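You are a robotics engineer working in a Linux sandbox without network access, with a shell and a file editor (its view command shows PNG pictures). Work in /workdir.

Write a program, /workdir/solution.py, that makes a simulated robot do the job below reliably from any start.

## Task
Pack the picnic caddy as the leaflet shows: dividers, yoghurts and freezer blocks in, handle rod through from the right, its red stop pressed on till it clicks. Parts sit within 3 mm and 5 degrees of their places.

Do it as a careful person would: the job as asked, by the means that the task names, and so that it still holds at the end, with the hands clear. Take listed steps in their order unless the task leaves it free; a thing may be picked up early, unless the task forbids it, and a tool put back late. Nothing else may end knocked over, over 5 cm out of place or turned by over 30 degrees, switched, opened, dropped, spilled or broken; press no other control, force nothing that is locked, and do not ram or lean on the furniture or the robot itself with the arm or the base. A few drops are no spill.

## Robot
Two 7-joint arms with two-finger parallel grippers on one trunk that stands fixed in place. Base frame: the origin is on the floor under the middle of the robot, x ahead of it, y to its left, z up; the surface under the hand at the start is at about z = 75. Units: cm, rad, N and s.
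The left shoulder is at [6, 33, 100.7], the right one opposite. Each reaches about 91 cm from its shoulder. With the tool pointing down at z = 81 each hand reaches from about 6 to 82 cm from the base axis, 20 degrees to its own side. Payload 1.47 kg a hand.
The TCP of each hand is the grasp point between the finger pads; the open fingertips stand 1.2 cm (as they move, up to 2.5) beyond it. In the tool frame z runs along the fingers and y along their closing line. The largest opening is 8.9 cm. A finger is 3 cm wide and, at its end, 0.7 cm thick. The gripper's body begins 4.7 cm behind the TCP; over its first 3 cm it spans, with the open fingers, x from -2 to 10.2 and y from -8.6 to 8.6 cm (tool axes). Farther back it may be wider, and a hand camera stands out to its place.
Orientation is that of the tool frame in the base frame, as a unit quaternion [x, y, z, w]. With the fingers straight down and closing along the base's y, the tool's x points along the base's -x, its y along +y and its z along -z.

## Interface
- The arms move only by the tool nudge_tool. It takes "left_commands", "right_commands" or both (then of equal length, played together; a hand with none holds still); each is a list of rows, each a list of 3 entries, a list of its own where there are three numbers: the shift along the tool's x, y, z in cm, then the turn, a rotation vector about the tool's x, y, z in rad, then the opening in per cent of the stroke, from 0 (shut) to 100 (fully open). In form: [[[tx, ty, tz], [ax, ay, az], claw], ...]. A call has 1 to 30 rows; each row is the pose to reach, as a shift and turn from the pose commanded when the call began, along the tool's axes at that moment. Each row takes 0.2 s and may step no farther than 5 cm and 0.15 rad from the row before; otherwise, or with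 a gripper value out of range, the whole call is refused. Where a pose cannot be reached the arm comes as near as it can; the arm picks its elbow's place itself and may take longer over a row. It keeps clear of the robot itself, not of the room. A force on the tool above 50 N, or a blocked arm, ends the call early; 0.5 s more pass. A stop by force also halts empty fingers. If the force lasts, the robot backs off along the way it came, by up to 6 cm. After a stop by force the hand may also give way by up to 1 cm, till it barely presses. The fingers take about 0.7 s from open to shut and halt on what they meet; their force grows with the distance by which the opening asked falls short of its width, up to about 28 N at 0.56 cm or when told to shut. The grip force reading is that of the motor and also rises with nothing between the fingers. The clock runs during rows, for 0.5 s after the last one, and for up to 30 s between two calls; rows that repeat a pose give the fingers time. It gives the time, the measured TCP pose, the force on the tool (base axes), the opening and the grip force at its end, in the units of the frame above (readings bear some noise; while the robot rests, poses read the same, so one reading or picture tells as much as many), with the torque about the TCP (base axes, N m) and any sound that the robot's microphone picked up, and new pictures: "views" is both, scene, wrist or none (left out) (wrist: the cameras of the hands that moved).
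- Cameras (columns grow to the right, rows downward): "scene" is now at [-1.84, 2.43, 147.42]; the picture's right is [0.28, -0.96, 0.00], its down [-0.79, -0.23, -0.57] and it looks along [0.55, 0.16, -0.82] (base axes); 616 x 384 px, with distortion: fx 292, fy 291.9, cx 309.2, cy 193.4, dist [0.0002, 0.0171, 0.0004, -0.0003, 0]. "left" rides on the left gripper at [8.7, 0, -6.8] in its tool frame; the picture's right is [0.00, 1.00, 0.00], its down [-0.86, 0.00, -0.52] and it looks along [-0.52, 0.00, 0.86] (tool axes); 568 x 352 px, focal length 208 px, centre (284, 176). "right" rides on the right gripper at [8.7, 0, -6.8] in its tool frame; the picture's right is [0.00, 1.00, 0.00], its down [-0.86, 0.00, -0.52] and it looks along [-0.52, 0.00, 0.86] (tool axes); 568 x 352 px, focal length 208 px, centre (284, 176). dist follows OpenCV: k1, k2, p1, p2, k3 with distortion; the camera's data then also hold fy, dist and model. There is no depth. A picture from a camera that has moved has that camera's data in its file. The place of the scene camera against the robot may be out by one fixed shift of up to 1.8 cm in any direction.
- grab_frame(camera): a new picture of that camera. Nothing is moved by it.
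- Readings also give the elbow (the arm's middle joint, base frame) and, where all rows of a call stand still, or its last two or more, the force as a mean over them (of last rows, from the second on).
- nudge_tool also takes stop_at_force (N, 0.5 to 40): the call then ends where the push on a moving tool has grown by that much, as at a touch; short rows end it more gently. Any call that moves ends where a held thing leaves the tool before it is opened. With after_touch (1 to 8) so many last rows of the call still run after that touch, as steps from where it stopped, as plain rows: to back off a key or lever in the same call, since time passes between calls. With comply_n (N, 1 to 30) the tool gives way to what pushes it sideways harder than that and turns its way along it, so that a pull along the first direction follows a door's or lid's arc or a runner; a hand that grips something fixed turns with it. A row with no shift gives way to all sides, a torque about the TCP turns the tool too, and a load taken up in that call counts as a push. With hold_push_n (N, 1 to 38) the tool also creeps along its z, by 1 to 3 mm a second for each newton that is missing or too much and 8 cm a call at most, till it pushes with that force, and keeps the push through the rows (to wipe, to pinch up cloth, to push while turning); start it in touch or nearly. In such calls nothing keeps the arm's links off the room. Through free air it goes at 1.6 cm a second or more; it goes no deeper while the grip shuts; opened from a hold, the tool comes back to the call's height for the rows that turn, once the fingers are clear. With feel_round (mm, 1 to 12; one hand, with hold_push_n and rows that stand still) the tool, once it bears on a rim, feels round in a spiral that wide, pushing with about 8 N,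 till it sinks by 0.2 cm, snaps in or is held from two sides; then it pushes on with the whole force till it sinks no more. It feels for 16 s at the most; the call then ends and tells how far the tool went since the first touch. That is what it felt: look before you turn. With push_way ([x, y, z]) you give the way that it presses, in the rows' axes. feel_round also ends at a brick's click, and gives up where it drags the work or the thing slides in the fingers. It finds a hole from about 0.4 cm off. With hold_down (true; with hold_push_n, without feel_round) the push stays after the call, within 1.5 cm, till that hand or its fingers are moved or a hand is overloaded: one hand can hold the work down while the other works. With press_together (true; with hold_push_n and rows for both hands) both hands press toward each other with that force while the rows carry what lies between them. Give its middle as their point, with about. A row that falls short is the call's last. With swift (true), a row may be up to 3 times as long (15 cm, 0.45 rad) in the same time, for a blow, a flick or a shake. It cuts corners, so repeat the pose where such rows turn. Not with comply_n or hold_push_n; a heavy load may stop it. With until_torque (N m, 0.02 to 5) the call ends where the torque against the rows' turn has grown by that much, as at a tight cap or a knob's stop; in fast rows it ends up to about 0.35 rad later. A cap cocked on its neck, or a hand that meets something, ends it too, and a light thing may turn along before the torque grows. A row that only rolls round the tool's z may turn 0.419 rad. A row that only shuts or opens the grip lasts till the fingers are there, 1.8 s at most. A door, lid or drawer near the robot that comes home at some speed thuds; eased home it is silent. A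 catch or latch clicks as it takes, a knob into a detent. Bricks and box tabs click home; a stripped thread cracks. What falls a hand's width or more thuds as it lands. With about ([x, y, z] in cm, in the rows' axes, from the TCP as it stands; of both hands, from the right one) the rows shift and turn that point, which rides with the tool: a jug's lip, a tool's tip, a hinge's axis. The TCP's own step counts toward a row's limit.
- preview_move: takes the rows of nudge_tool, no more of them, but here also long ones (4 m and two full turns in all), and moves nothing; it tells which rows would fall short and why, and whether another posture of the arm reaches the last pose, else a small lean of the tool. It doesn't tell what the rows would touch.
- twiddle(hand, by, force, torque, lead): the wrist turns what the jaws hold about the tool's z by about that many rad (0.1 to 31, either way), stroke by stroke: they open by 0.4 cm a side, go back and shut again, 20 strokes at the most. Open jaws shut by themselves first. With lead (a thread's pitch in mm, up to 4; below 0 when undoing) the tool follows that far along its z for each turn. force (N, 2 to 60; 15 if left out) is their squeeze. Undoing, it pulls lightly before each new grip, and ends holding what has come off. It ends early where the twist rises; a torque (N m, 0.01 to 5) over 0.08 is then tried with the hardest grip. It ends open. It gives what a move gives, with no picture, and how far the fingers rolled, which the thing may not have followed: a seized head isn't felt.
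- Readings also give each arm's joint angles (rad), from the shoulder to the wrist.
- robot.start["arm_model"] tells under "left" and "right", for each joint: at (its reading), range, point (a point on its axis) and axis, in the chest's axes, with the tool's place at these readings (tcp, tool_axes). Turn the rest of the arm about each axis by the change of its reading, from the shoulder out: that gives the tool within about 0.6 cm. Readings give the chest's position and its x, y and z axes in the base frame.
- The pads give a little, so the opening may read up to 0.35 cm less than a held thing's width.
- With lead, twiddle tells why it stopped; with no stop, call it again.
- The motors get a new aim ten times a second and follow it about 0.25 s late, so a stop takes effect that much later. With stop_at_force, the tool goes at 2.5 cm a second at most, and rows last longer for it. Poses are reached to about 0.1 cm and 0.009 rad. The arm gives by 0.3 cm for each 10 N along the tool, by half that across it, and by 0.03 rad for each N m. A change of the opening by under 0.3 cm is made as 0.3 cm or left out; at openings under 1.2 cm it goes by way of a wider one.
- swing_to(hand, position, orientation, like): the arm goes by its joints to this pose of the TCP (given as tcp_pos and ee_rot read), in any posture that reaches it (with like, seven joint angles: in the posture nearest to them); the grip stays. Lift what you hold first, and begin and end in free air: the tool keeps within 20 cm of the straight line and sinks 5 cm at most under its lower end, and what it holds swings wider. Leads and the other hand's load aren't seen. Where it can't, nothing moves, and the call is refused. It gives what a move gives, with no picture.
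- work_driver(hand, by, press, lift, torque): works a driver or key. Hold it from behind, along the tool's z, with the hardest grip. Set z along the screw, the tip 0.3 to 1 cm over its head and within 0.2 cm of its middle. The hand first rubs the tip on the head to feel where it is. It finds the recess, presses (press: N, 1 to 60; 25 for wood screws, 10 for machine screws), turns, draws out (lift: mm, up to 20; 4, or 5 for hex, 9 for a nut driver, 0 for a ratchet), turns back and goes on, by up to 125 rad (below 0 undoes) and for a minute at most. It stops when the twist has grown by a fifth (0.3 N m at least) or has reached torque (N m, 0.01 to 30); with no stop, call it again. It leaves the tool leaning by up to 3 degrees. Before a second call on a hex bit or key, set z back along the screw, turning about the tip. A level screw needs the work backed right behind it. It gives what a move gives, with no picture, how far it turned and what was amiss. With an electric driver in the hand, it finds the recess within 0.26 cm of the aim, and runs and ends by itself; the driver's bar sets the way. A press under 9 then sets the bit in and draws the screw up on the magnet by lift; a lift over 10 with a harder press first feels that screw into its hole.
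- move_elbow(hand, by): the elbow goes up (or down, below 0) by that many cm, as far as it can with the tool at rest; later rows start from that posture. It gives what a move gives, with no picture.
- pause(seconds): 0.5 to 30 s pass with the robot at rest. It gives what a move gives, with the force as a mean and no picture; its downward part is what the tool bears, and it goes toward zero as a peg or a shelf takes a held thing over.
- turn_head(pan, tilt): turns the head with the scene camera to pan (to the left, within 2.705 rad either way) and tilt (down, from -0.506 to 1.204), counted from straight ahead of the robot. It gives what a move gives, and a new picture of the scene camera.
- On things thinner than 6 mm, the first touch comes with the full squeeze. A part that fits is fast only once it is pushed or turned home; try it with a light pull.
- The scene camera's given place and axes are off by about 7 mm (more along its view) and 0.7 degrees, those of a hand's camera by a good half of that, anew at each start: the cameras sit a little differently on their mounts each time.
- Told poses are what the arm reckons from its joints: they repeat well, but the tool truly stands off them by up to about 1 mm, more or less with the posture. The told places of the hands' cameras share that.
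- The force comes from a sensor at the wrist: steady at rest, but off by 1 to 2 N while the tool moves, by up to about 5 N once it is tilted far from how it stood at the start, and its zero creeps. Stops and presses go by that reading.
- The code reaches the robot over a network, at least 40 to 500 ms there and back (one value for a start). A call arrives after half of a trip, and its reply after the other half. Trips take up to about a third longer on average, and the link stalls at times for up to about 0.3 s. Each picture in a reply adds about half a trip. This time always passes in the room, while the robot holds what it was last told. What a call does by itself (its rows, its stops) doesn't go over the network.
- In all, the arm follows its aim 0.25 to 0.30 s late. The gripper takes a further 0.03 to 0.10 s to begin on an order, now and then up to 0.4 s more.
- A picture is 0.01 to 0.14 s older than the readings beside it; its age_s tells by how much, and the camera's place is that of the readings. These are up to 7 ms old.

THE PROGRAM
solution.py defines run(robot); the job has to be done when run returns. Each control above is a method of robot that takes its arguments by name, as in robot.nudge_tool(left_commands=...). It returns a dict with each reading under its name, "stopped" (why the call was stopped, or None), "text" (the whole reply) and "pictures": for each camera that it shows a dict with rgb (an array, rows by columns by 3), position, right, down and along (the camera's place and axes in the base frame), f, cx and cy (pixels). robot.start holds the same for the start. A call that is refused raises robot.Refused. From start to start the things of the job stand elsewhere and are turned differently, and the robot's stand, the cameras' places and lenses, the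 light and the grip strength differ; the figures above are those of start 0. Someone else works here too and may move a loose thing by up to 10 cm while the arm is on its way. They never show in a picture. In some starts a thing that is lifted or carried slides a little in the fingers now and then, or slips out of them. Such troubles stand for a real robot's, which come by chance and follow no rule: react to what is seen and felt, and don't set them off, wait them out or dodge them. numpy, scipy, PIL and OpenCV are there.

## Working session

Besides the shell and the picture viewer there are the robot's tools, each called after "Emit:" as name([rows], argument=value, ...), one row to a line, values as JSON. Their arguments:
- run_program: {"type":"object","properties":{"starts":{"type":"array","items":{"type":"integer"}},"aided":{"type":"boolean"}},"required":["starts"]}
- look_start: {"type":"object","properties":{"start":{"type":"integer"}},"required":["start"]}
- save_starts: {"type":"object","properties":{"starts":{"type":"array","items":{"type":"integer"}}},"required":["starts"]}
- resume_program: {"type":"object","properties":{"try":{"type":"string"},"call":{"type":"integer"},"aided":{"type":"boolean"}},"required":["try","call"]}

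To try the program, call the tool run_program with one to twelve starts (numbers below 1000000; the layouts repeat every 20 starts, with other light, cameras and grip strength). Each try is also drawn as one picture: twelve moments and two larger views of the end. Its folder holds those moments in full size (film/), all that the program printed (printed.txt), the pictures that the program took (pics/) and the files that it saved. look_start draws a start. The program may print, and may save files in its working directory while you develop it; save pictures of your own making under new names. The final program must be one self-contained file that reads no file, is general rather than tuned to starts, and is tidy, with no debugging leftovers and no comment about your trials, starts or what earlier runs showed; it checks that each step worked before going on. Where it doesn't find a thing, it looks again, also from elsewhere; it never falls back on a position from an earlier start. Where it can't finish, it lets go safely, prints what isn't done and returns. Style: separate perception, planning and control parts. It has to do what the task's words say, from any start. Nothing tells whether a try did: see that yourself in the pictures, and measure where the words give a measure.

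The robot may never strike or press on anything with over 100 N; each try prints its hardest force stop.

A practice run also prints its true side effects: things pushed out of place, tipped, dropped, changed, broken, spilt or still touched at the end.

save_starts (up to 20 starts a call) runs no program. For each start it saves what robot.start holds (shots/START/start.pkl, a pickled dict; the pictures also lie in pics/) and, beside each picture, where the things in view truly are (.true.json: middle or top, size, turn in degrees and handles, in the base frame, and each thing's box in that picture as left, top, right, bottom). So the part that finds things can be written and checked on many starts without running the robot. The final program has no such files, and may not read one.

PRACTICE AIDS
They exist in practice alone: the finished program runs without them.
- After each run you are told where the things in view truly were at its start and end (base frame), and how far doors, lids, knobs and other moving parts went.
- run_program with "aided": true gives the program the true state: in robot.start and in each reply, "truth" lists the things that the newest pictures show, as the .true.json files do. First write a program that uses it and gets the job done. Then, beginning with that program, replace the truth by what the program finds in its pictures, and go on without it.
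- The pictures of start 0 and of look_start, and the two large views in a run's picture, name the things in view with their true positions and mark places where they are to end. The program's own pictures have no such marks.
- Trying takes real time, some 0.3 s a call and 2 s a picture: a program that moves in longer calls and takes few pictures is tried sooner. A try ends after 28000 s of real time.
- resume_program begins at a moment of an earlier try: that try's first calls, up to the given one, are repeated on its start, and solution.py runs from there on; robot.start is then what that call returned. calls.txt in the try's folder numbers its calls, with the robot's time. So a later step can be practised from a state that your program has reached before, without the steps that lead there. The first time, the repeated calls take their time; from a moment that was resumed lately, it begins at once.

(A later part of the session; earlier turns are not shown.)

```bash
cd /workdir && cat src/d_table.py src/e_plan.py src/e_ways.py
```

```text
# ======================================================================================
# Perception: the state of the table
# ======================================================================================

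REACHABLE = ((22, -70), (72, 70))
HELD = spreads(0.6, 0.12, 0.6, 0.8, 8, 0.8)
SEATED = spreads(0.04, 0.04, 0.02, 0.2, 0.2, 0.3)
LEAST_SUPPORT = 0.5


def label_score(views, frame, bodies):
    """How much the front wall of a caddy at this pose looks like the label; 0.2 where it isn't seen."""
    points = apply(frame, box(np.linspace(-3.5, 3.5, 8), (-CADDY_HALF_WIDTH - 0.1,), np.linspace(2.3, 3.8, 4)))
    total, weight = 0.2 * 0.05, 0.05
    for view in views:
        pixels, inside = view.project(points)
        toward = view.camera[:3, 3] - points
        area = np.maximum(0, unit(toward) @ -frame[:3, 1] - 0.15) * 30 ** 2 / (toward ** 2).sum(1)
        area *= inside & ~hidden(view, points, bodies)
        total += np.mean(area * sample(likeness(view, 'label'), pixels[None])[0])
        weight += np.mean(area)
    return total / weight


def misfit(kind, frame, place):
    """How far a pose is off a part's place, in units of the 3 mm and 5 degrees that are allowed."""
    offset = inverse(place) @ frame
    angle = angle_between(offset[:3, 2], Z)
    if 'divider' in kind or kind == 'freezer block':
        angle = np.hypot(angle, wrap(yaw_of(offset), 180 if 'divider' in kind else 90))
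    return float(max(np.linalg.norm(offset[:3, 3]) / 0.3, angle / 5))


class Table:
    """What the pictures have shown of the two trays, the caddy and the parts."""

    def __init__(self):
        self.mounts = {hand: Mount(spreads(0.4, 0.4, 0.5, 0.6, 0.6, 0.6)) for hand in HANDS}
        self.mounts['scene'] = Mount(spreads(1.2, 1.2, 1.2, 0.8, 0.8, 0.8))
        self.trays, self.caddy, self.parts = [], None, []
        self.clues = []

    @property
    def bodies(self):
        return [*self.trays, *filter(None, [self.caddy]), *self.parts]

    @property
    def frame(self):
        """On the table midway between the trays, with x toward the right one and y to the back."""
        left, right = (tray.pose[:3, 3] for tray in self.trays)
        return flat(*(left + right)[:2] / 2, TABLE_TOP, np.degrees(np.arctan2(*(right - left)[1::-1])))

    @property
    def half_gap(self):
        return gap(*(tray.pose for tray in self.trays))[0] / 2 - SHAPES['tray'].high[0]

    def area(self, beyond, front, back):
        """Corners of the area that reaches so far beyond the trays' inner edges, and around their middles."""
        half = self.half_gap + beyond
        corners = apply(self.frame, box((-half, half), (-front, back), (0,)))[:, :2]
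        return corners.min(0), corners.max(0)

    def obstacles(self, *apart_from):
        """The resting bodies, and the room kept for the leaflet and whatever else stands at the back."""
        return [body for body in self.bodies if body not in apart_from and not holder(body)] + [Body('backdrop', self.frame)]

    def of_kind(self, kind):
        return [part for part in self.parts if part.kind == kind]

    def missing(self):
        return [kind for kind, count in COUNTS.items() if len(self.of_kind(kind)) < count]

    def held_by(self, hand):
        return next((body for body in self.bodies if body.carrier == hand), None)

    def seated(self, kind, place, limit):
        """The part of a kind that sits at a place in the caddy, within a limit of misfit."""
        return next((part for part in self.of_kind(kind)
                     if part.carrier is self.caddy and misfit(kind, part.pose, place) < limit), None)

    def spare(self, kind):
        """The parts of a kind that are neither held nor in one of their places."""
        placed = [self.seated(kind, place, 4) for other, place in DIVIDERS + ITEMS if other == kind]
        return [part for part in self.of_kind(kind) if part not in placed and not holder(part)]

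    def rest(self, part, frame):
        """Note that a part rests at a pose in the base frame; in the caddy it moves with that."""
        local = inverse(self.caddy.pose) @ frame
        inside = (np.abs(local[:2, 3]) < [ROD_END + 2 if local[2, 3] > 12 else CADDY_HALF_LENGTH, CADDY_HALF_WIDTH]).all()
        part.pose, part.carrier = (local, self.caddy) if inside else (frame, None)

    def forget(self, part, tools):
        self.parts.remove(part)
        self.clues.append(part.at(tools)[:3, 3])

    def sketch(self, views):
        """Roughly place the trays, and the caddy between them."""
        frames = [frame for _, frame in candidates('tray', views, REACHABLE, [], False, 6)]
        frames = frames[:1] + [frame for frame in frames if gap(frame, frames[0])[0] > 40][:1]
        if len(frames) < 2:
            raise Trouble('the two trays were not found')
        self.trays = [Body('tray', pose(frame[:3, 3], frame @ turn(Z, 180 * (frame[1, 0] > 0))))
                      for frame in sorted(frames, key=lambda frame: -frame[1, 3])]
        self.caddy = Body('caddy', self.spot_caddy(views))

    def spot_caddy(self, views):
        others = [part for part in self.parts if part.carrier is not self.caddy]
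        found = candidates('caddy', views, self.area(0, 8, 17), others, False, 1)
        if not found:
            raise Trouble('the caddy was not found')
        return found[0][1]

    def calibrate(self, views, scene):
        """From views all round: find everything, and with it how each camera sits on its mount."""
        mounts = [self.mounts[hand] for hand in HANDS]
        self.parts = []
        self.sketch(views + [scene])
        fit(views, {body: RESTING for body in self.bodies}, [], mounts, (12, 8, 6, 4, 3, 2))
        self.add_missing(views)
        fit(views, {body: play(body) for body in [self.caddy, *self.parts]}, self.trays, mounts, (4, 3, 2, 1.5))
        if self.caddy.support < LEAST_SUPPORT:
            raise Trouble('the caddy was not seen clearly')
        fit([scene], {body: SEATED for body in self.bodies}, [], [scene.mount], (12, 8, 5, 3, 2))
        self.caddy.pose = max((self.caddy.pose, self.caddy.pose @ turn(Z, 180)),
                              key=lambda frame: label_score(views + [scene], frame, self.bodies))

    def add_missing(self, views, fallen=False):
        for kind in self.missing():
            count = COUNTS[kind] - len(self.of_kind(kind))
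            for part in find(kind, views, self.area(37, 13, 17), self.bodies, count, fallen):
                self.parts.append(part)
                self.rest(part, self.squared(part))

    def squared(self, part):
        """The pose of a standing yoghurt or block, with the yaw that is nearest to the trays'."""
        if part.kind not in dict(ITEMS) or not stands(part):
            return part.pose
        off = yaw_of(part.pose) - yaw_of(self.trays[1].pose)
        return part.pose @ turn(Z, wrap(off, 90) - off if part.kind == 'freezer block' else -off)

    def confirm(self, views, *bodies):
        """Follow bodies that are about where they were thought to be; gives those that aren't."""
        free = {body: play(body) for body in bodies}
        if self.caddy in bodies:
            free = {**{part: SEATED for part in self.parts if part.carrier is self.caddy}, **free}
        before = {body: body.pose for body in free}
        fit(views, free, self.bodies, reaches=(8, 5, 3, 2, 1.5))
        astray = [body for body in bodies if body.support < LEAST_SUPPORT]
        for body in free:
            if body in astray or body not in bodies:
                body.pose = before[body]
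        return astray

    def track(self, views, *bodies):
        for body in self.confirm(views, *bodies):
            raise Trouble(f'the {body.kind} is not where it was')

    def review(self, views):
        """Check all that the views show: follow the caddy wherever it went, forget parts that are gone."""
        if self.confirm(views, self.caddy) and self.caddy.shown:
            frame = self.spot_caddy(views)
            self.caddy.pose = min((frame, frame @ turn(Z, 180)), key=lambda option: gap(option, self.caddy.pose)[1])
            self.confirm(views, self.caddy)
        resting = [part for part in self.parts if not holder(part)]
        for part in self.confirm(views, *resting):
            if part.shown:
                self.forget(part, None)


def play(body):
    """How far a body may be from where it is thought to be."""
    if body.carrier in HANDS:
        return HELD
    return RESTING if stands(body) else PROPPED


# ======================================================================================
# Planning: reach, clearance and paths
# ======================================================================================

SHOULDERS = {'left': np.array([6, 33, 100.7]), 'right': np.array([6, -33, 100.7])}
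SIDES = {'left': 1, 'right': -1}
OTHER = {'left': 'right', 'right': 'left'}
UPPER_ARM, FOREARM, FOREARM_BEND, WRIST_OFFSET, WRIST_LENGTH = 29.8, 35.1, 0.222, 7.6, 24.7
TOOL_DOWN = pose(matrix=np.diag([-1.0, 1, -1]))


def pointing(position, yaw, pitch=0.0):
    """A tool pose that points down; its camera looks toward yaw, raised by pitch."""
    return shift(*position) @ turn(Z, yaw) @ turn(Y, -pitch) @ TOOL_DOWN


def lean_and_yaw(tool):
    lean = unit(np.cross(-Z, tool[:3, 2])) * np.radians(angle_between(-Z, tool[:3, 2]))
    return lean, yaw_of(rotation(-lean) @ (tool @ TOOL_DOWN)[:3, :3])


def posture(hand, tool):
    """The wrist, the elbow and the last joint's angle, with the elbow on top."""
    along, shoulder = tool[:3, 2], SHOULDERS[hand]
    wrist = flange = tool[:3, 3] - WRIST_LENGTH * along - shoulder
    for _ in range(4):
        stretch, normal = np.linalg.norm(wrist), unit(np.cross(Z, wrist))
        cosine = (stretch ** 2 + FOREARM ** 2 - UPPER_ARM ** 2) / (2 * stretch * FOREARM)
        from_elbow = rotation(normal * np.arccos(np.clip(cosine, -1, 1))) @ unit(wrist)
        hinge = np.cross(rotation(normal * FOREARM_BEND) @ from_elbow, along)
        hinge = unit(np.sign(hinge @ normal) * hinge + 0.3 * (normal - (normal @ along) * along))
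        wrist = flange - WRIST_OFFSET * np.cross(along, hinge)
    roll = SIDES[hand] * np.degrees(np.arctan2(hinge @ tool[:3, 0], -hinge @ tool[:3, 1]))
    return shoulder + wrist, shoulder + wrist - FOREARM * from_elbow, float(roll)


def strain(hand, tool):
    """0 where the arm holds this pose with ease, 1 at the limit of what it should be asked."""
    wrist, _, roll = posture(hand, tool)
    stretch = np.linalg.norm(wrist - SHOULDERS[hand])
    return max(0.0, (stretch - 58) / 5.3, (26 - stretch) / 10, (abs(roll) - 125) / 35)


def bearing(hand, spot):
    return float(np.degrees(np.arctan2(*(np.asarray(spot) - SHOULDERS[hand])[1::-1])))


def within_reach(hand, tool):
    """The pose, drawn in toward the shoulder as far as the arm needs."""
    inward = unit((SHOULDERS[hand] - tool[:3, 3]) * [1, 1, 0])
    options = [moved(tool, way * inward) for way in range(0, 40, 2)]
    return next((option for option in options if strain(hand, option) < 0.75), tool)


def limbs(hand, tool, opening, elbow=None):
    """Balls, as rows of x, y, z and radius, that enclose a gripper and its forearm."""
    wrist, planned_elbow, _ = posture(hand, tool)
    elbow = planned_elbow if elbow is None else elbow
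    balls = [(8.5, 0, -7.7, 2.9), (4.5, 0, -10, 2), (-1, 0, -10, 5), (0, 0, -17, 5), (0, 0, -WRIST_LENGTH, 5.5)]
    for side in (-1, 1):
        balls += [(0, side * (opening / 2 + 0.3), 0.5, 2.2), (0, side * (2.6 + 0.33 * opening), -5.5, 3.2)]
    balls = np.array(balls)
    balls[:, :3] = apply(tool, balls[:, :3])
    return np.vstack([balls, np.c_[np.linspace(wrist, elbow, 6), np.full(6, 6.0)]])


def gap_between(balls, others):
    distances = np.linalg.norm(balls[:, None, :3] - others[:, :3], axis=2)
    return float((distances - balls[:, 3:] - others[:, 3]).min())


def extent(hand, tools, opening, bodies):
    """Points in the tool frame of a gripper and of whatever it holds."""
    held = [apply(inverse(tools[hand]) @ body.at(tools), body.shape.skeleton)
            for body in bodies if holder(body) == hand]
    return np.vstack([gripper_shape(round(opening, 1)).skeleton, *held])


def clearance(shape, frame, obstacles, limit=1.5):
    """The gap between a shape at a pose and some resting bodies, counted up to a limit."""
    least = limit
    for body in obstacles:
        relative = inverse(body.at()) @ frame
        for a, b, transform in ((shape, body.shape, relative), (body.shape, shape, inverse(relative))):
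            points = apply(transform, a.skeleton)
            points = points[((points > b.low - limit) & (points < b.high + limit)).all(1)]
            if len(points):
                least = min(least, float(b.depth(points).min()))
    return least


def room_for(tool, opening, obstacles, rises=(0, 1.5, 3.5, 6)):
    """The gripper's least gap from the obstacles and the table, on its way down to a pose."""
    shape = gripper_shape(round(opening, 1))
    above_table = apply(tool, shape.skeleton)[:, 2].min() - TABLE_TOP
    return min(above_table + 0.3, *(clearance(shape, moved(tool, rise * Z), obstacles) for rise in rises))


class Skyline:
    """The height that a hand and its load have to keep over each spot of the table."""

    CELL, CORNER, SIZE = 0.5, np.array([-20.0, -110.0]), (280, 440)
    SIDEWAYS, ABOVE = 2.0, 1.3
    LEAST = TABLE_TOP + 10.3  # a yoghurt may have been put anywhere

    def __init__(self, table):
        solids = [apply(body.at(), corners) for body in table.obstacles() for corners in body.shape.corners]
        heights = np.zeros(self.SIZE, 'f4')
        for corners in sorted(solids, key=lambda corners: corners[:, 2].max()):
            outline = cv2.convexHull(self.cells(corners)[:, ::-1].astype(np.int32))
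            cv2.fillConvexPoly(heights, outline, float(corners[:, 2].max()))
        width = 2 * round(self.SIDEWAYS / self.CELL) + 1
        disc = cv2.getStructuringElement(cv2.MORPH_ELLIPSE, (width, width))
        self.heights = np.maximum(cv2.dilate(heights, disc), self.LEAST) + self.ABOVE

    def cells(self, points):
        cells = np.round((np.asarray(points)[..., :2] - self.CORNER) / self.CELL).astype(int)
        return np.clip(cells, 0, np.array(self.SIZE) - 1)

    def lack(self, points):
        """By how much the points would have to rise to be clear."""
        return float((self.heights[tuple(self.cells(points).T)] - points[:, 2]).max())


def line(start, goal, step, turning=None):
    """Poses from one to another; turning is roughly the change of yaw, if it isn't the least."""
    (lean0, yaw0), (lean1, yaw1) = lean_and_yaw(start), lean_and_yaw(goal)
    sweep = wrap(yaw1 - yaw0) if turning is None else turning + wrap(yaw1 - yaw0 - turning)
    way = goal[:3, 3] - start[:3, 3]
    count = max(np.linalg.norm(way) / step, (np.radians(abs(sweep)) + np.linalg.norm(lean1 - lean0)) / 0.135)
    return [pose(start[:3, 3] + t * way, rotation(lean0 + t * (lean1 - lean0))) @ turn(Z, yaw0 + t * sweep) @ TOOL_DOWN
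            for t in np.linspace(0, 1, max(1, int(np.ceil(count))) + 1)[1:]]


def flight(start, goal, turning, points, skyline, step=4.0):
    """Poses from start to goal: straight up, across above the skyline, and straight down."""
    across = [start] + line(start, goal, 2.0, turning)
    heights = np.array([frame[2, 3] + max(0.0, skyline.lack(apply(frame, points))) for frame in across])
    for _ in heights:
        heights[1:-1] = np.maximum(heights[1:-1], np.maximum(heights[2:], heights[:-2]) - 2.0)
    heights = np.minimum(np.maximum.accumulate(heights), np.maximum.accumulate(heights[::-1])[::-1])
    across = [moved(frame, (height - frame[2, 3]) * Z) for frame, height in zip(across, heights)]
    corners = [across[0], across[0], *across[1:], across[-1], goal]
    poses = [start]
    for corner in corners:
        poses += line(poses[-1], corner, step)
    return thinned(poses, step)


def thinned(poses, step):
    """Drop poses that the rows can skip; a repeated pose stays, as a rest at a corner."""
    result = [poses[0]]
    for here, after in zip(poses[1:], poses[2:]):
        distance, angle = gap(result[-1], after)
        if distance > step + 0.2 or angle > 7.8 or min(gap(here, after)[0], gap(here, result[-1])[0]) < 1e-6:
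            result.append(here)
    return result[1:] + [poses[-1]]


def outlooks(eye, target):
    """Tool poses, each with a cost, whose camera sits near the eye and has the target below the fingers."""
    ahead = np.array([-np.sin(0.42), 0, np.cos(0.42)])
    for swing in (0, 15, -15, 30, -30):
        sight = apply(turn(Z, swing), target - eye)
        for twist in (0, 20, -20, 40, -40, 60, -60):
            tool = pointing((0, 0, 0), np.degrees(np.arctan2(sight[1], sight[0])) + twist,
                            angle_between(-Z, sight) - np.degrees(0.42))
            aim = tool[:3, :3] @ ahead
            tool = turn(unit(np.cross(aim, sight)), max(0.0, angle_between(aim, sight) - 15)) @ tool
            yield abs(twist) / 100 + abs(swing) / 60, moved(tool, target - sight - apply(tool, CAMERA_PLACE))


# ======================================================================================
# Planning: grips
# ======================================================================================

Way = namedtuple('Way', 'hand part grip opening')
TOO_HARD = 4.0
LEAST_OPENING = 1.25


def grips(kind):
    """Tool poses in the frame of a standing part that take it from above, each with a cost."""
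    reach = fingertip(WIDTHS[kind])
    if 'divider' in kind:
        return [(0, pointing((x, 0, DIVIDER_HEIGHT / 2 - 1.9 + reach), yaw))
                for x in ((0,) if kind == 'short divider' else (-2.84, 2.84)) for yaw in (0, 180)]
    if kind == 'freezer block':
        return [(cost, pointing((0, 0, height + reach), yaw))
                for cost, height in ((0, 2.0), (0.3, 2.7)) for yaw in range(0, 360, 90)]
    return [(cost + abs(offset) / 3, pointing((0, 0, height + reach), yaw) @ shift(offset))
            for cost, height in ((0, 3.3), (0.3, 3.8)) for offset in (0, -0.6, 0.6) for yaw in range(0, 360, 10)]


def rod_grip(along, yaw):
    return turn(Y, -90) @ pointing((along, 0, fingertip(WIDTHS['rod']) - 1.2), yaw)


STOP_GRIP = pointing((0.74, 0, 2.4), 0, -45)


def release_opening(kind):
    return max(LEAST_OPENING, WIDTHS[kind] + 0.45)


def effort(hand, tool, rise):
    """The cost of reaching a pose and the one that far above it."""
    most = max(strain(hand, tool), strain(hand, moved(tool, rise * Z)))
    return most + TOO_HARD * (most > 1)


def tightness(room):
    return 2 * max(0.0, 0.6 - room) + 2 * TOO_HARD * (room < 0.05)


def approach(table, part, grip):
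    """The cost of the room round a grip, and the opening to come down with."""
    options = []
    for cost, margin in ((0, 1.7), (0.3, 1.0), (0.6, 0.6)):
        opening = max(LEAST_OPENING, WIDTHS[part.kind] + margin)
        options.append((cost + tightness(room_for(part.at() @ grip, opening, table.obstacles(part))), opening))
        if options[-1][0] < cost + 0.3:
            break
    return min(options)


def delivery_effort(table, hand, end):
    """The cost of reaching a pose at the caddy; it is best seen with the camera over the caddy's middle."""
    outward = unit((end[:3, 3] - table.caddy.pose[:3, 3]) * [1, 1, 0]) @ end[:3, 0]
    return effort(hand, end, 12) + 0.1 * (1 + outward)


def plan_pick(table, parts, targets):
    """The cost of the best way to take one of the parts to one of the target poses, and that way."""
    kind, options = parts[0].kind, []
    for hand in HANDS:
        for cost, grip in grips(kind):
            picks = sorted((effort(hand, part.at() @ grip, 10), index) for index, part in enumerate(parts))
            options += [(cost + delivery_effort(table, hand, target @ grip), picks, hand, grip, target) for target in targets]
    least, best = np.inf, None
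    for cost, picks, hand, grip, target in sorted(options, key=lambda option: option[0] + option[1][0][0]):
        if cost + picks[0][0] >= least:
            break
        cost += tightness(room_for(target @ grip, release_opening(kind), table.obstacles(*parts)))
        for pick, index in picks:
            if cost + pick < least:
                more, opening = approach(table, parts[index], grip)
                if cost + pick + more < least:
                    least, best = cost + pick + more, Way(hand, parts[index], grip, opening)
    return least, best


def easiest(table, hand, part, options):
    """The cost of the best of several grips on a part, and the way to take it so."""
    ways = []
    for grip in sorted(options, key=lambda grip: effort(hand, part.at() @ grip, 12))[:8]:
        cost, opening = approach(table, part, grip)
        ways.append((cost + effort(hand, part.at() @ grip, 12), Way(hand, part, grip, opening)))
    return min(ways, key=lambda way: way[0])


def equivalents(kind, place):
    """The poses in which a part is put in its place."""
    return [place @ turn(Z, yaw) for yaw in ((0, 180) if 'divider' in kind else (0,))]


def halfway_spots(table, part):
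    """Poses for a standing part on the bare table between the trays, where both hands reach it."""
    span = table.half_gap - 4
    spots = [table.frame @ shift(x, y, -part.shape.low[2]) for y in (-8, -3, 2) for x in np.linspace(-span, span, 7)]
    return [spot for spot in spots if clearance(part.shape, spot, table.obstacles(part), 3.0) > 2.2
            and all(any(effort(hand, spot @ grip, 10) < 0.5 for _, grip in grips(part.kind)[:36]) for hand in HANDS)]


def square_place(table):
    """Where the caddy is best worked on: label to the robot, clear of the trays, and near where it is."""
    here = (inverse(table.frame) @ table.caddy.pose)[:2, 3]
    slack = max(0.0, table.half_gap - CADDY_HALF_LENGTH - 2.5)
    way = np.array([np.clip(here[0], -slack, slack), here[1] - 3.5 * (here[1] > 7)]) - here
    return table.frame @ shift(*(here + way * min(1, 4.3 / max(np.linalg.norm(way), 1e-6))))


def stands_square(table):
    here = inverse(table.frame) @ table.caddy.pose
    return abs(yaw_of(here)) < 6 and here[1, 3] < 11.5 and abs(here[0, 3]) < table.half_gap - CADDY_HALF_LENGTH


def plan_turn(table, goal, lift):
    """The best way to carry the caddy by a wall to a pose, and its poses on the way."""
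    caddy, obstacles = table.caddy, table.obstacles(table.caddy, *table.trays)
    here, there = (inverse(table.frame) @ frame for frame in (caddy.pose, goal))
    least = wrap(yaw_of(there) - yaw_of(here))
    options = []
    for sweep in (least, least - np.sign(least) * 360):
        pivot = np.array([0, min(there[1, 3], 6.0)]) if abs(sweep) > 25 else there[:2, 3]
        stations = np.vstack([np.linspace([*here[:2, 3], 0], [*pivot, 0], 5),
                              np.linspace([*pivot, 0], [*pivot, sweep], 2 + int(abs(sweep) / 5)),
                              np.linspace([*pivot, sweep], [*there[:2, 3], sweep], 5)])
        poses = [table.frame @ flat(x, y, lift, yaw_of(here) + yaw) for x, y, yaw in stations]
        cost = abs(sweep) / 360 + tightness(min(clearance(caddy.shape, frame, obstacles) for frame in poses[::2]))
        for hand in HANDS:
            for wall in (FRONT, BACK):
                for yaw in (0, 180):
                    grip = pointing((0, wall * (CADDY_HALF_WIDTH - WIDTHS['caddy'] / 2), WALL_TOP - 0.3), yaw)
                    options.append((cost + max(effort(hand, frame @ grip, 12) for frame in poses[::2]),
                                    Way(hand, caddy, grip, 3.0), poses))
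    return min(options, key=lambda option: option[0])
```

```bash
cd /workdir && cat src/f_arms.py src/g_pilot.py dev/hooks.py
```

```text
# ======================================================================================
# Control: the arms
# ======================================================================================

class Arms:
    """Moves the hands to poses in the base frame and keeps the latest readings."""

    def __init__(self, robot):
        self.robot, self.state = robot, robot.start
        self.asked = self.openings
        self.clicked = False

    @property
    def tools(self):
        return {hand: pose(self.state[f'{hand}_tcp_pos'], Rotation.from_quat(self.state[f'{hand}_ee_rot']).as_matrix())
                for hand in HANDS}

    @property
    def openings(self):
        return {hand: float(self.state[f'{hand}_opening']) for hand in HANDS}

    def note(self, reply):
        self.state = reply
        self.clicked |= any(word in str(reply.get('heard')) for word in ('snap', 'click'))
        return reply['stopped']

    def rows(self, hand, steps):
        claw = float(np.clip(100 * self.asked[hand] / FULL_OPENING, 0, 100))
        return {f'{hand}_commands': [[step[:3, 3].tolist(), rotvec(step).tolist(), claw] for step in steps]}

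    def send(self, hand, steps, **options):
        """One call, with poses relative to the commanded one; tells why it was stopped, if so."""
        return self.note(self.robot.nudge_tool(**self.rows(hand, steps), **options))

    def advance_both(self, way):
        """Shift both hands by this much along their own x axes, away from their cameras."""
        steps = [shift(x=-part) for part in np.linspace(0, way, 4 + int(abs(way) / 0.3))[1:]]
        return self.note(self.robot.nudge_tool(**self.rows('left', steps), **self.rows('right', steps)))

    def follow(self, hand, poses, **options):
        origin = self.tools[hand]
        poses = line(origin, poses[0], 4.5)[:-1] + poses
        while poses:
            count = 1
            while count < min(30, len(poses)) and gap(origin, poses[count])[1] < 165:
                count += 1
            stopped = self.send(hand, [inverse(origin) @ frame for frame in poses[:count]], **options)
            if stopped:
                return stopped
            origin, poses = poses[count - 1], poses[count:]
        return None

    def go(self, hand, goal, step=2.0):
        """Move in a straight line through free air."""
        self.arrive(hand, goal, self.follow(hand, line(self.tools[hand], goal, step) + [goal]))

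    def arrive(self, hand, goal, stopped):
        distance, angle = gap(self.tools[hand], goal)
        if stopped or distance > 1.0 or angle > 4:
            raise Trouble(f'the {hand} hand fell short by {distance:.1f} cm ({stopped or "out of reach"})')

    def feel(self, hand, goal, force, step=0.15):
        """Move in a straight line till the push has grown by the force; tells whether it did."""
        held = self.holds(hand)
        stopped = self.follow(hand, line(self.tools[hand], goal, step), stop_at_force=force)
        if held and not self.holds(hand) or stopped and 'force' not in stopped:
            raise Trouble(f'the {hand} hand was stopped ({stopped})')
        return bool(stopped)

    def holds(self, hand):
        return self.openings[hand] - self.asked[hand] > 0.12

    def grip(self, hand, opening):
        """Ask for an opening; gives the one that the fingers came to."""
        self.asked[hand] = opening
        self.send(hand, [np.eye(4)] * 2)
        return self.openings[hand]

    def force(self, hand):
        return np.array(self.state[f'{hand}_wrist_force'], float)

    def turning(self, hand, goal):
        """Roughly the change of yaw toward a pose that keeps the last joint within its range."""
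        return SIDES[hand] * (posture(hand, goal)[2] - np.degrees(self.state[f'{hand}_joint angles'][6]))

    def limbs(self, hand):
        return limbs(hand, self.tools[hand], self.openings[hand], np.array(self.state[f'{hand}_elbow']))

    def raise_elbow(self, hand):
        """Turning the hand swings the elbow out; bring it back on top, away from the room."""
        wanted, elbow = posture(hand, self.tools[hand])[1], np.array(self.state[f'{hand}_elbow'])
        if np.linalg.norm(elbow - wanted) > 10 and elbow[2] < wanted[2] - 1:
            self.note(self.robot.move_elbow(hand=hand, by=float(wanted[2] - elbow[2] + 1)))

    def travel(self, hand, poses):
        """Follow a long path through free air, minding the elbow on the way."""
        goal = poses[-1]
        while poses:
            start = self.tools[hand]
            count = next((i for i, frame in enumerate(poses[:-6]) if gap(start, frame)[1] > 95), len(poses))
            self.arrive(hand, goal if count == len(poses) else poses[count - 1], self.follow(hand, poses[:count]))
            self.raise_elbow(hand)
            poses = poses[count:]


# ======================================================================================
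# Control: moving over the table, looking and handling
# ======================================================================================

class Pilot(Arms):
    """Moves the hands and what they hold over the table, and keeps the table's state up to date."""

    def __init__(self, robot, table):
        super().__init__(robot)
        self.table = table

    def view(self, camera, pictures):
        return View(camera, pictures[camera], self.table.mounts[camera], self.tools, self.openings)

    def look(self, *cameras):
        return [self.view(camera, self.robot.grab_frame(camera=camera)['pictures']) for camera in cameras]

    def extent(self, hand):
        return extent(hand, self.tools, self.openings[hand], self.table.bodies)

    def above(self, hand, goal):
        """The lowest pose over a goal that is clear of everything."""
        return moved(goal, max(0.0, Skyline(self.table).lack(apply(goal, self.extent(hand)))) * Z)

    def nearness(self, hand, tool):
        """The cost of a pose for how little room it leaves the other arm."""
        return max(0.0, 5 - gap_between(limbs(hand, tool, self.openings[hand]), self.limbs(OTHER[hand]))) / 3

    def crowded(self, hand, poses):
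        """Whether a path would bring the arm too near the other one."""
        gaps = [gap_between(limbs(hand, frame, self.openings[hand]), self.limbs(OTHER[hand]))
                for frame in [self.tools[hand], *poses]]
        return min(gaps) < min(0.5, gaps[0] - 0.3)

    def fly(self, hand, goal, make_way=True):
        """Go to a pose over the top of everything; the other hand makes way if it is free."""
        poses = flight(self.tools[hand], goal, self.turning(hand, goal), self.extent(hand), Skyline(self.table))
        if make_way and self.crowded(hand, poses) and not self.table.held_by(OTHER[hand]):
            self.park(OTHER[hand], False)
        if self.crowded(hand, poses):
            raise Trouble('the arms are in each other\'s way')
        self.travel(hand, poses)
        self.check_hold(hand)

    def park(self, hand, make_way=True):
        tray = self.table.trays[HANDS.index(hand)].pose[:3, 3]
        spot = np.array([np.clip(tray[0], 40, 48), tray[1] + SIDES[hand] * 8, TABLE_TOP + 29])
        if np.linalg.norm(self.tools[hand][:3, 3] - spot) > 3:
            self.fly(hand, pointing(spot, bearing(hand, spot) + SIDES[hand] * 120), make_way)

    def watch(self, hand, eye, target):
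        """Bring a hand's camera to an eye point and aim it at a target, both in the caddy's frame."""
        options = outlooks(*apply(self.table.caddy.pose, [eye, target]))
        tool = min(options, key=lambda option: option[0] + effort(hand, option[1], 0) + self.nearness(hand, option[1]))[1]
        if gap(self.tools[hand], tool)[0] > 1.5:
            self.fly(hand, tool)

    def circle(self, hand, first, last):
        """Four views in four directions, from over a line of spots."""
        stations = list(zip((50, 140, 230, 310), (12, 0, 12, 0), np.linspace(first, last, 4)))
        views = []
        for roll, pitch, (x, y, _) in stations[::1 if self.state[f'{hand}_joint angles'][6] < 0 else -1]:
            spot = (max(x, 42), y, TABLE_TOP + 24)
            tool = within_reach(hand, pointing(spot, bearing(hand, spot) + SIDES[hand] * roll, pitch))
            self.fly(hand, self.above(hand, tool))
            views += self.look(hand)
        return views

    def check_hold(self, hand):
        part = self.table.held_by(hand)
        if part and not self.holds(hand):
            raise Trouble(f'the {part.kind} slipped out of the {hand} hand')

    def close_on(self, way):
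        """With the hand open over a part: go down round it and grip it."""
        hand, part, grip, opening = way
        goal, width = part.at(self.tools) @ grip, WIDTHS[part.kind]
        self.go(hand, moved(goal, 2.5 * Z))
        if self.feel(hand, goal, 7, 0.4):
            raise Trouble(f'the fingers met something on their way to the {part.kind}')
        if not width - 0.35 < self.grip(hand, width - 0.33 if 'yoghurt' in part.kind else 0) < width + 0.3 or not self.holds(hand):
            self.grip(hand, opening)
            raise Trouble(f'the {part.kind} is not between the fingers')
        frame = inverse(self.tools[hand]) @ part.at(self.tools)
        part.pose, part.carrier = moved(frame, -(frame @ grip)[1, 3] * Y), hand

    def pick(self, way, lift=2.5):
        hand, part, grip, opening = way
        self.grip(hand, opening)
        self.fly(hand, moved(part.at() @ grip, 3.5 * Z))
        self.table.track(self.look(hand), part)
        self.close_on(way)
        self.go(hand, moved(self.tools[hand], lift * Z), 0.8)
        self.check_hold(hand)

    def take_over(self, part, hand, grip):
        """Take a part that the other hand holds; that one lets go and rises."""
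        giver, opening = part.carrier, WIDTHS[part.kind] + 1.9
        self.grip(hand, opening)
        self.fly(hand, moved(part.at(self.tools) @ grip, 3.0 * Z))
        self.table.track(self.look(*HANDS), part)
        self.close_on(Way(hand, part, grip, opening))
        self.grip(giver, opening)
        self.go(giver, moved(self.tools[giver], 4 * Z))

    def let_go(self, part, opening=None, away=3.5 * Z):
        hand = part.carrier
        self.table.rest(part, part.at(self.tools))
        self.grip(hand, opening or release_opening(part.kind))
        self.go(hand, moved(self.tools[hand], away), 1.0)

    def holding(self, part, place):
        """The tool pose that has a held part at a pose in the caddy's frame."""
        return self.table.caddy.pose @ place @ inverse(part.pose)

    def located(self, part):
        return inverse(self.table.caddy.pose) @ part.at(self.tools)

    def align(self, part, place, across, tolerance, tries):
        """Bring a held part to a pose in the caddy's frame by eye, minding two of the caddy's axes."""
        corners = box(*zip(part.shape.low, part.shape.high))
        for _ in range(tries):
            self.table.track(self.look(*HANDS), self.table.caddy, part)
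            error = np.abs(apply(self.located(part), corners) - apply(place, corners))
            if error[:, across].max() < tolerance and error.max() < 0.3:
                return
            self.go(part.carrier, self.holding(part, place), 1.0)

    def set_down(self, part, frame):
        """Lower a held part onto whatever bears it at a pose in the base frame."""
        hand, goal = part.carrier, frame @ inverse(part.pose)
        self.go(hand, moved(goal, (self.tools[hand][2, 3] - goal[2, 3]) * Z), 1.0)
        early = self.tools[hand][2, 3] > goal[2, 3] + 1.3 and self.feel(hand, moved(goal, 1.0 * Z), 5, 0.5)
        if not early:
            self.feel(hand, moved(goal, -1.0 * Z), 4, 0.12)
        if self.tools[hand][2, 3] - goal[2, 3] > 2.0:
            raise Trouble(f'the {part.kind} met something on its way down')
        part.pose = inverse(self.tools[hand]) @ frame


# ---- development hooks ----
import pickle, time, traceback, json
np.set_printoptions(precision=2, suppress=True, linewidth=200)
KINDS = {'picnic caddy': 'caddy', 'short divider': 'short divider', 'long divider': 'long divider', 'freezer block': 'freezer block',
         'grape yoghurt': 'grape yoghurt', 'orange yoghurt': 'orange yoghurt', 'handle rod': 'rod', 'red end stop': 'stop'}
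_print = print
def note(*a):
    with open('notes.txt', 'a') as f: _print(SPY.n, round(SPY.clock), *a, file=f)
def print(*a):
    note('PRINT', *a); _print(f'[{SPY.n}]', *[str(x)[:260] for x in a])
class Spy:
    def __init__(s, robot): s.r = robot; s.start = robot.start; s.Refused = robot.Refused; s.n = 0; s.truth = robot.start.get('truth'); s.clock = 0
    def __getattr__(s, name):
        def call(**kw):
            s.n += 1
            r = getattr(s.r, name)(**kw)
            if r.get('truth'): s.truth = r['truth']
            s.clock = r.get('clock', s.clock)
            if 'left_elbow' in r:
                with open('log.txt', 'a') as f: _print(s.n, name, r['clock'], {k: v for k, v in kw.items() if 'commands' not in k}, *[(h[0].upper(), len(kw.get(h + '_commands', [])), r[h + '_tcp_pos'], r[h + '_elbow'], r[h + '_joint angles'][6], r[h + '_opening'], r[h + '_wrist_force']) for h in HANDS if h + '_commands' in kw or kw.get('hand') == h], 'STOP' if r['stopped'] else '', file=f)
            for ln in r.get('text', '').splitlines():
                if not ln.startswith(('clock', 'left_', 'right_', 'chest', 'head', 'left joints', 'right joints')) and 'as much as was asked' not in ln and name not in ('grab_frame', 'move_elbow'): note('   !', name, ln[:300], '| heard:', r.get('heard'))
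            return r
        return call
SPY = None
_view = Pilot.view
def view(self, camera, pictures):
    v = _view(self, camera, pictures); v.n = SPY.n; v.truth = SPY.truth
    d = dict(cam=camera, rgb=cv2.imencode('.png', v.rgb)[1], told=v.told, focal=v.focal, centre=v.centre, tools=v.tools, openings=v.openings, truth=SPY.truth, error=v.mount.error, gains=v.mount.gains,
             bodies=[(b.kind, b.at(v.tools), holder(b)) for b in self.table.bodies], clock=SPY.clock)
    pickle.dump(d, open('v%04d.pkl' % v.n, 'wb'))
    return v
Pilot.view = view
_fit = fit
def fit(views, free, *a, **k):
    tr = _fit(views, free, *a, **k)
    for v in views: v.traces = [(t.place()[1], t.linearise()[0], t.strength) for t in tr if t.view is v]
    return tr
def overlay(views):
    for v in views:
        s = 2
        im = cv2.resize(v.rgb[..., ::-1], None, fx=s, fy=s, interpolation=cv2.INTER_CUBIC).copy()
        for t in getattr(v, 'traces', []):
            for p, e, st in zip(*t):
                c = (0, 0, 0) if st < .15 else (0, 255, 0) if abs(e) < .5 else (0, 255, 255) if abs(e) < 1 else (0, 0, 255)
                cv2.circle(im, tuple(np.round(((p + .5) * s - .5) * 8).astype(int)), 6, c, -1, cv2.LINE_AA, 3)
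        cv2.imwrite('o%04d.jpg' % v.n, im if v.name == 'scene' else im[::-1, ::-1], [1, 85])
def true_error(b, views):
    T = [t for v in views for t in v.truth or [] if any(n in t['name'] and k == b.kind for n, k in KINDS.items())]
    if not T: return ''
    p = b.at(views[-1].tools)[:3, 3] + 7.85 * Z * (b.kind == 'caddy')
    t = min(T, key=lambda t: np.linalg.norm(p - t['centre']))
    return f"err{(p - t['centre']).round(2)} tilt {t['tilt']}"
_confirm = Table.confirm
def confirm(self, views, *bodies):
    before = [b.pose for b in bodies]
    out = _confirm(self, views, *bodies); overlay(views)
    note('  see', '+'.join(v.name[0] for v in views), *[f"| {b.kind}{'@' + b.carrier[0] if b.carrier in HANDS else ''} s{b.support:.2f}{'' if b.shown else '?'} d{gap(p, b.pose)[0]:.2f}/{gap(p, b.pose)[1]:.1f} {true_error(b, views)}" for p, b in zip(before, bodies)])
    return out
Table.confirm = confirm
def wrap_method(cls, name, after=None, before=None):
    f = getattr(cls, name)
    def g(self, *a, **k):
        if before: before(self, *a, **k)
        r = f(self, *a, **k)
        if after: after(self, r, *a, **k)
        return r
    setattr(cls, name, g)
wrap_method(Job, 'attempt', before=lambda s, name, step: note('STEP', name))
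wrap_method(Job, 'recover', before=lambda s: note('RECOVER'))
wrap_method(Table, 'calibrate', after=lambda s, r, views, scene: (overlay(views + [scene]), note('calibrated', s.missing(), 'caddy', s.caddy.pose[:2, 3], round(yaw_of(s.caddy.pose)), *[f'| {b.kind[:6]} {true_error(b, [scene])}' for b in s.bodies[2:]])))
wrap_method(Table, 'forget', before=lambda s, p, tools: note('FORGET', p.kind, p.at(tools)[:3, 3]))
wrap_method(Table, 'rest', after=lambda s, r, p, f: note('  rest', p.kind, 'in caddy' if p.carrier else '', p.pose[:3, 3], p.pose[:3, 2], round(p.support, 2)) if s.caddy.support and SPY.n > 40 else 0)
wrap_method(Pilot, 'close_on', after=lambda s, r, w: note('  grip', w.hand, w.part.kind, 'asked', round(s.asked[w.hand], 2), 'got', s.openings[w.hand], s.state[w.hand + '_grip_force']))
wrap_method(Pilot, 'feel', after=lambda s, r, hand, goal, force, step=0: note('  feel', hand, force, r, 'short', (s.tools[hand] - goal)[:3, 3], s.force(hand)))
wrap_method(Pilot, 'advance_both', after=lambda s, r, way: note('  both', round(way, 2), s.force('left'), s.force('right'), s.tools['left'][:3, 3], s.tools['right'][:3, 3], s.clicked))
_plan_pick = plan_pick
def plan_pick(table, parts, targets):
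    t0 = time.time(); c, w = _plan_pick(table, parts, targets)
    note('  plan', parts[0].kind, round(c, 2), w.hand, w.part.at()[:3, 3], 'yaw', round(lean_and_yaw(w.part.at() @ w.grip)[1]), 'open', round(w.opening, 2), f'{time.time() - t0:.1f}s')
    return c, w
_plan_turn = plan_turn
def plan_turn(table, goal, lift):
    r = _plan_turn(table, goal, lift); note('  turn', round(r[0], 2), r[1].hand, r[1].grip[:3, 3], 'to', goal[:2, 3]); return r
_run = run
def run(robot):
    global SPY
    SPY = Spy(robot)
    try: _run(SPY)
    except Exception: _print(traceback.format_exc()[-1500:])
    _print('calls', SPY.n, 'clock', round(SPY.clock))
```

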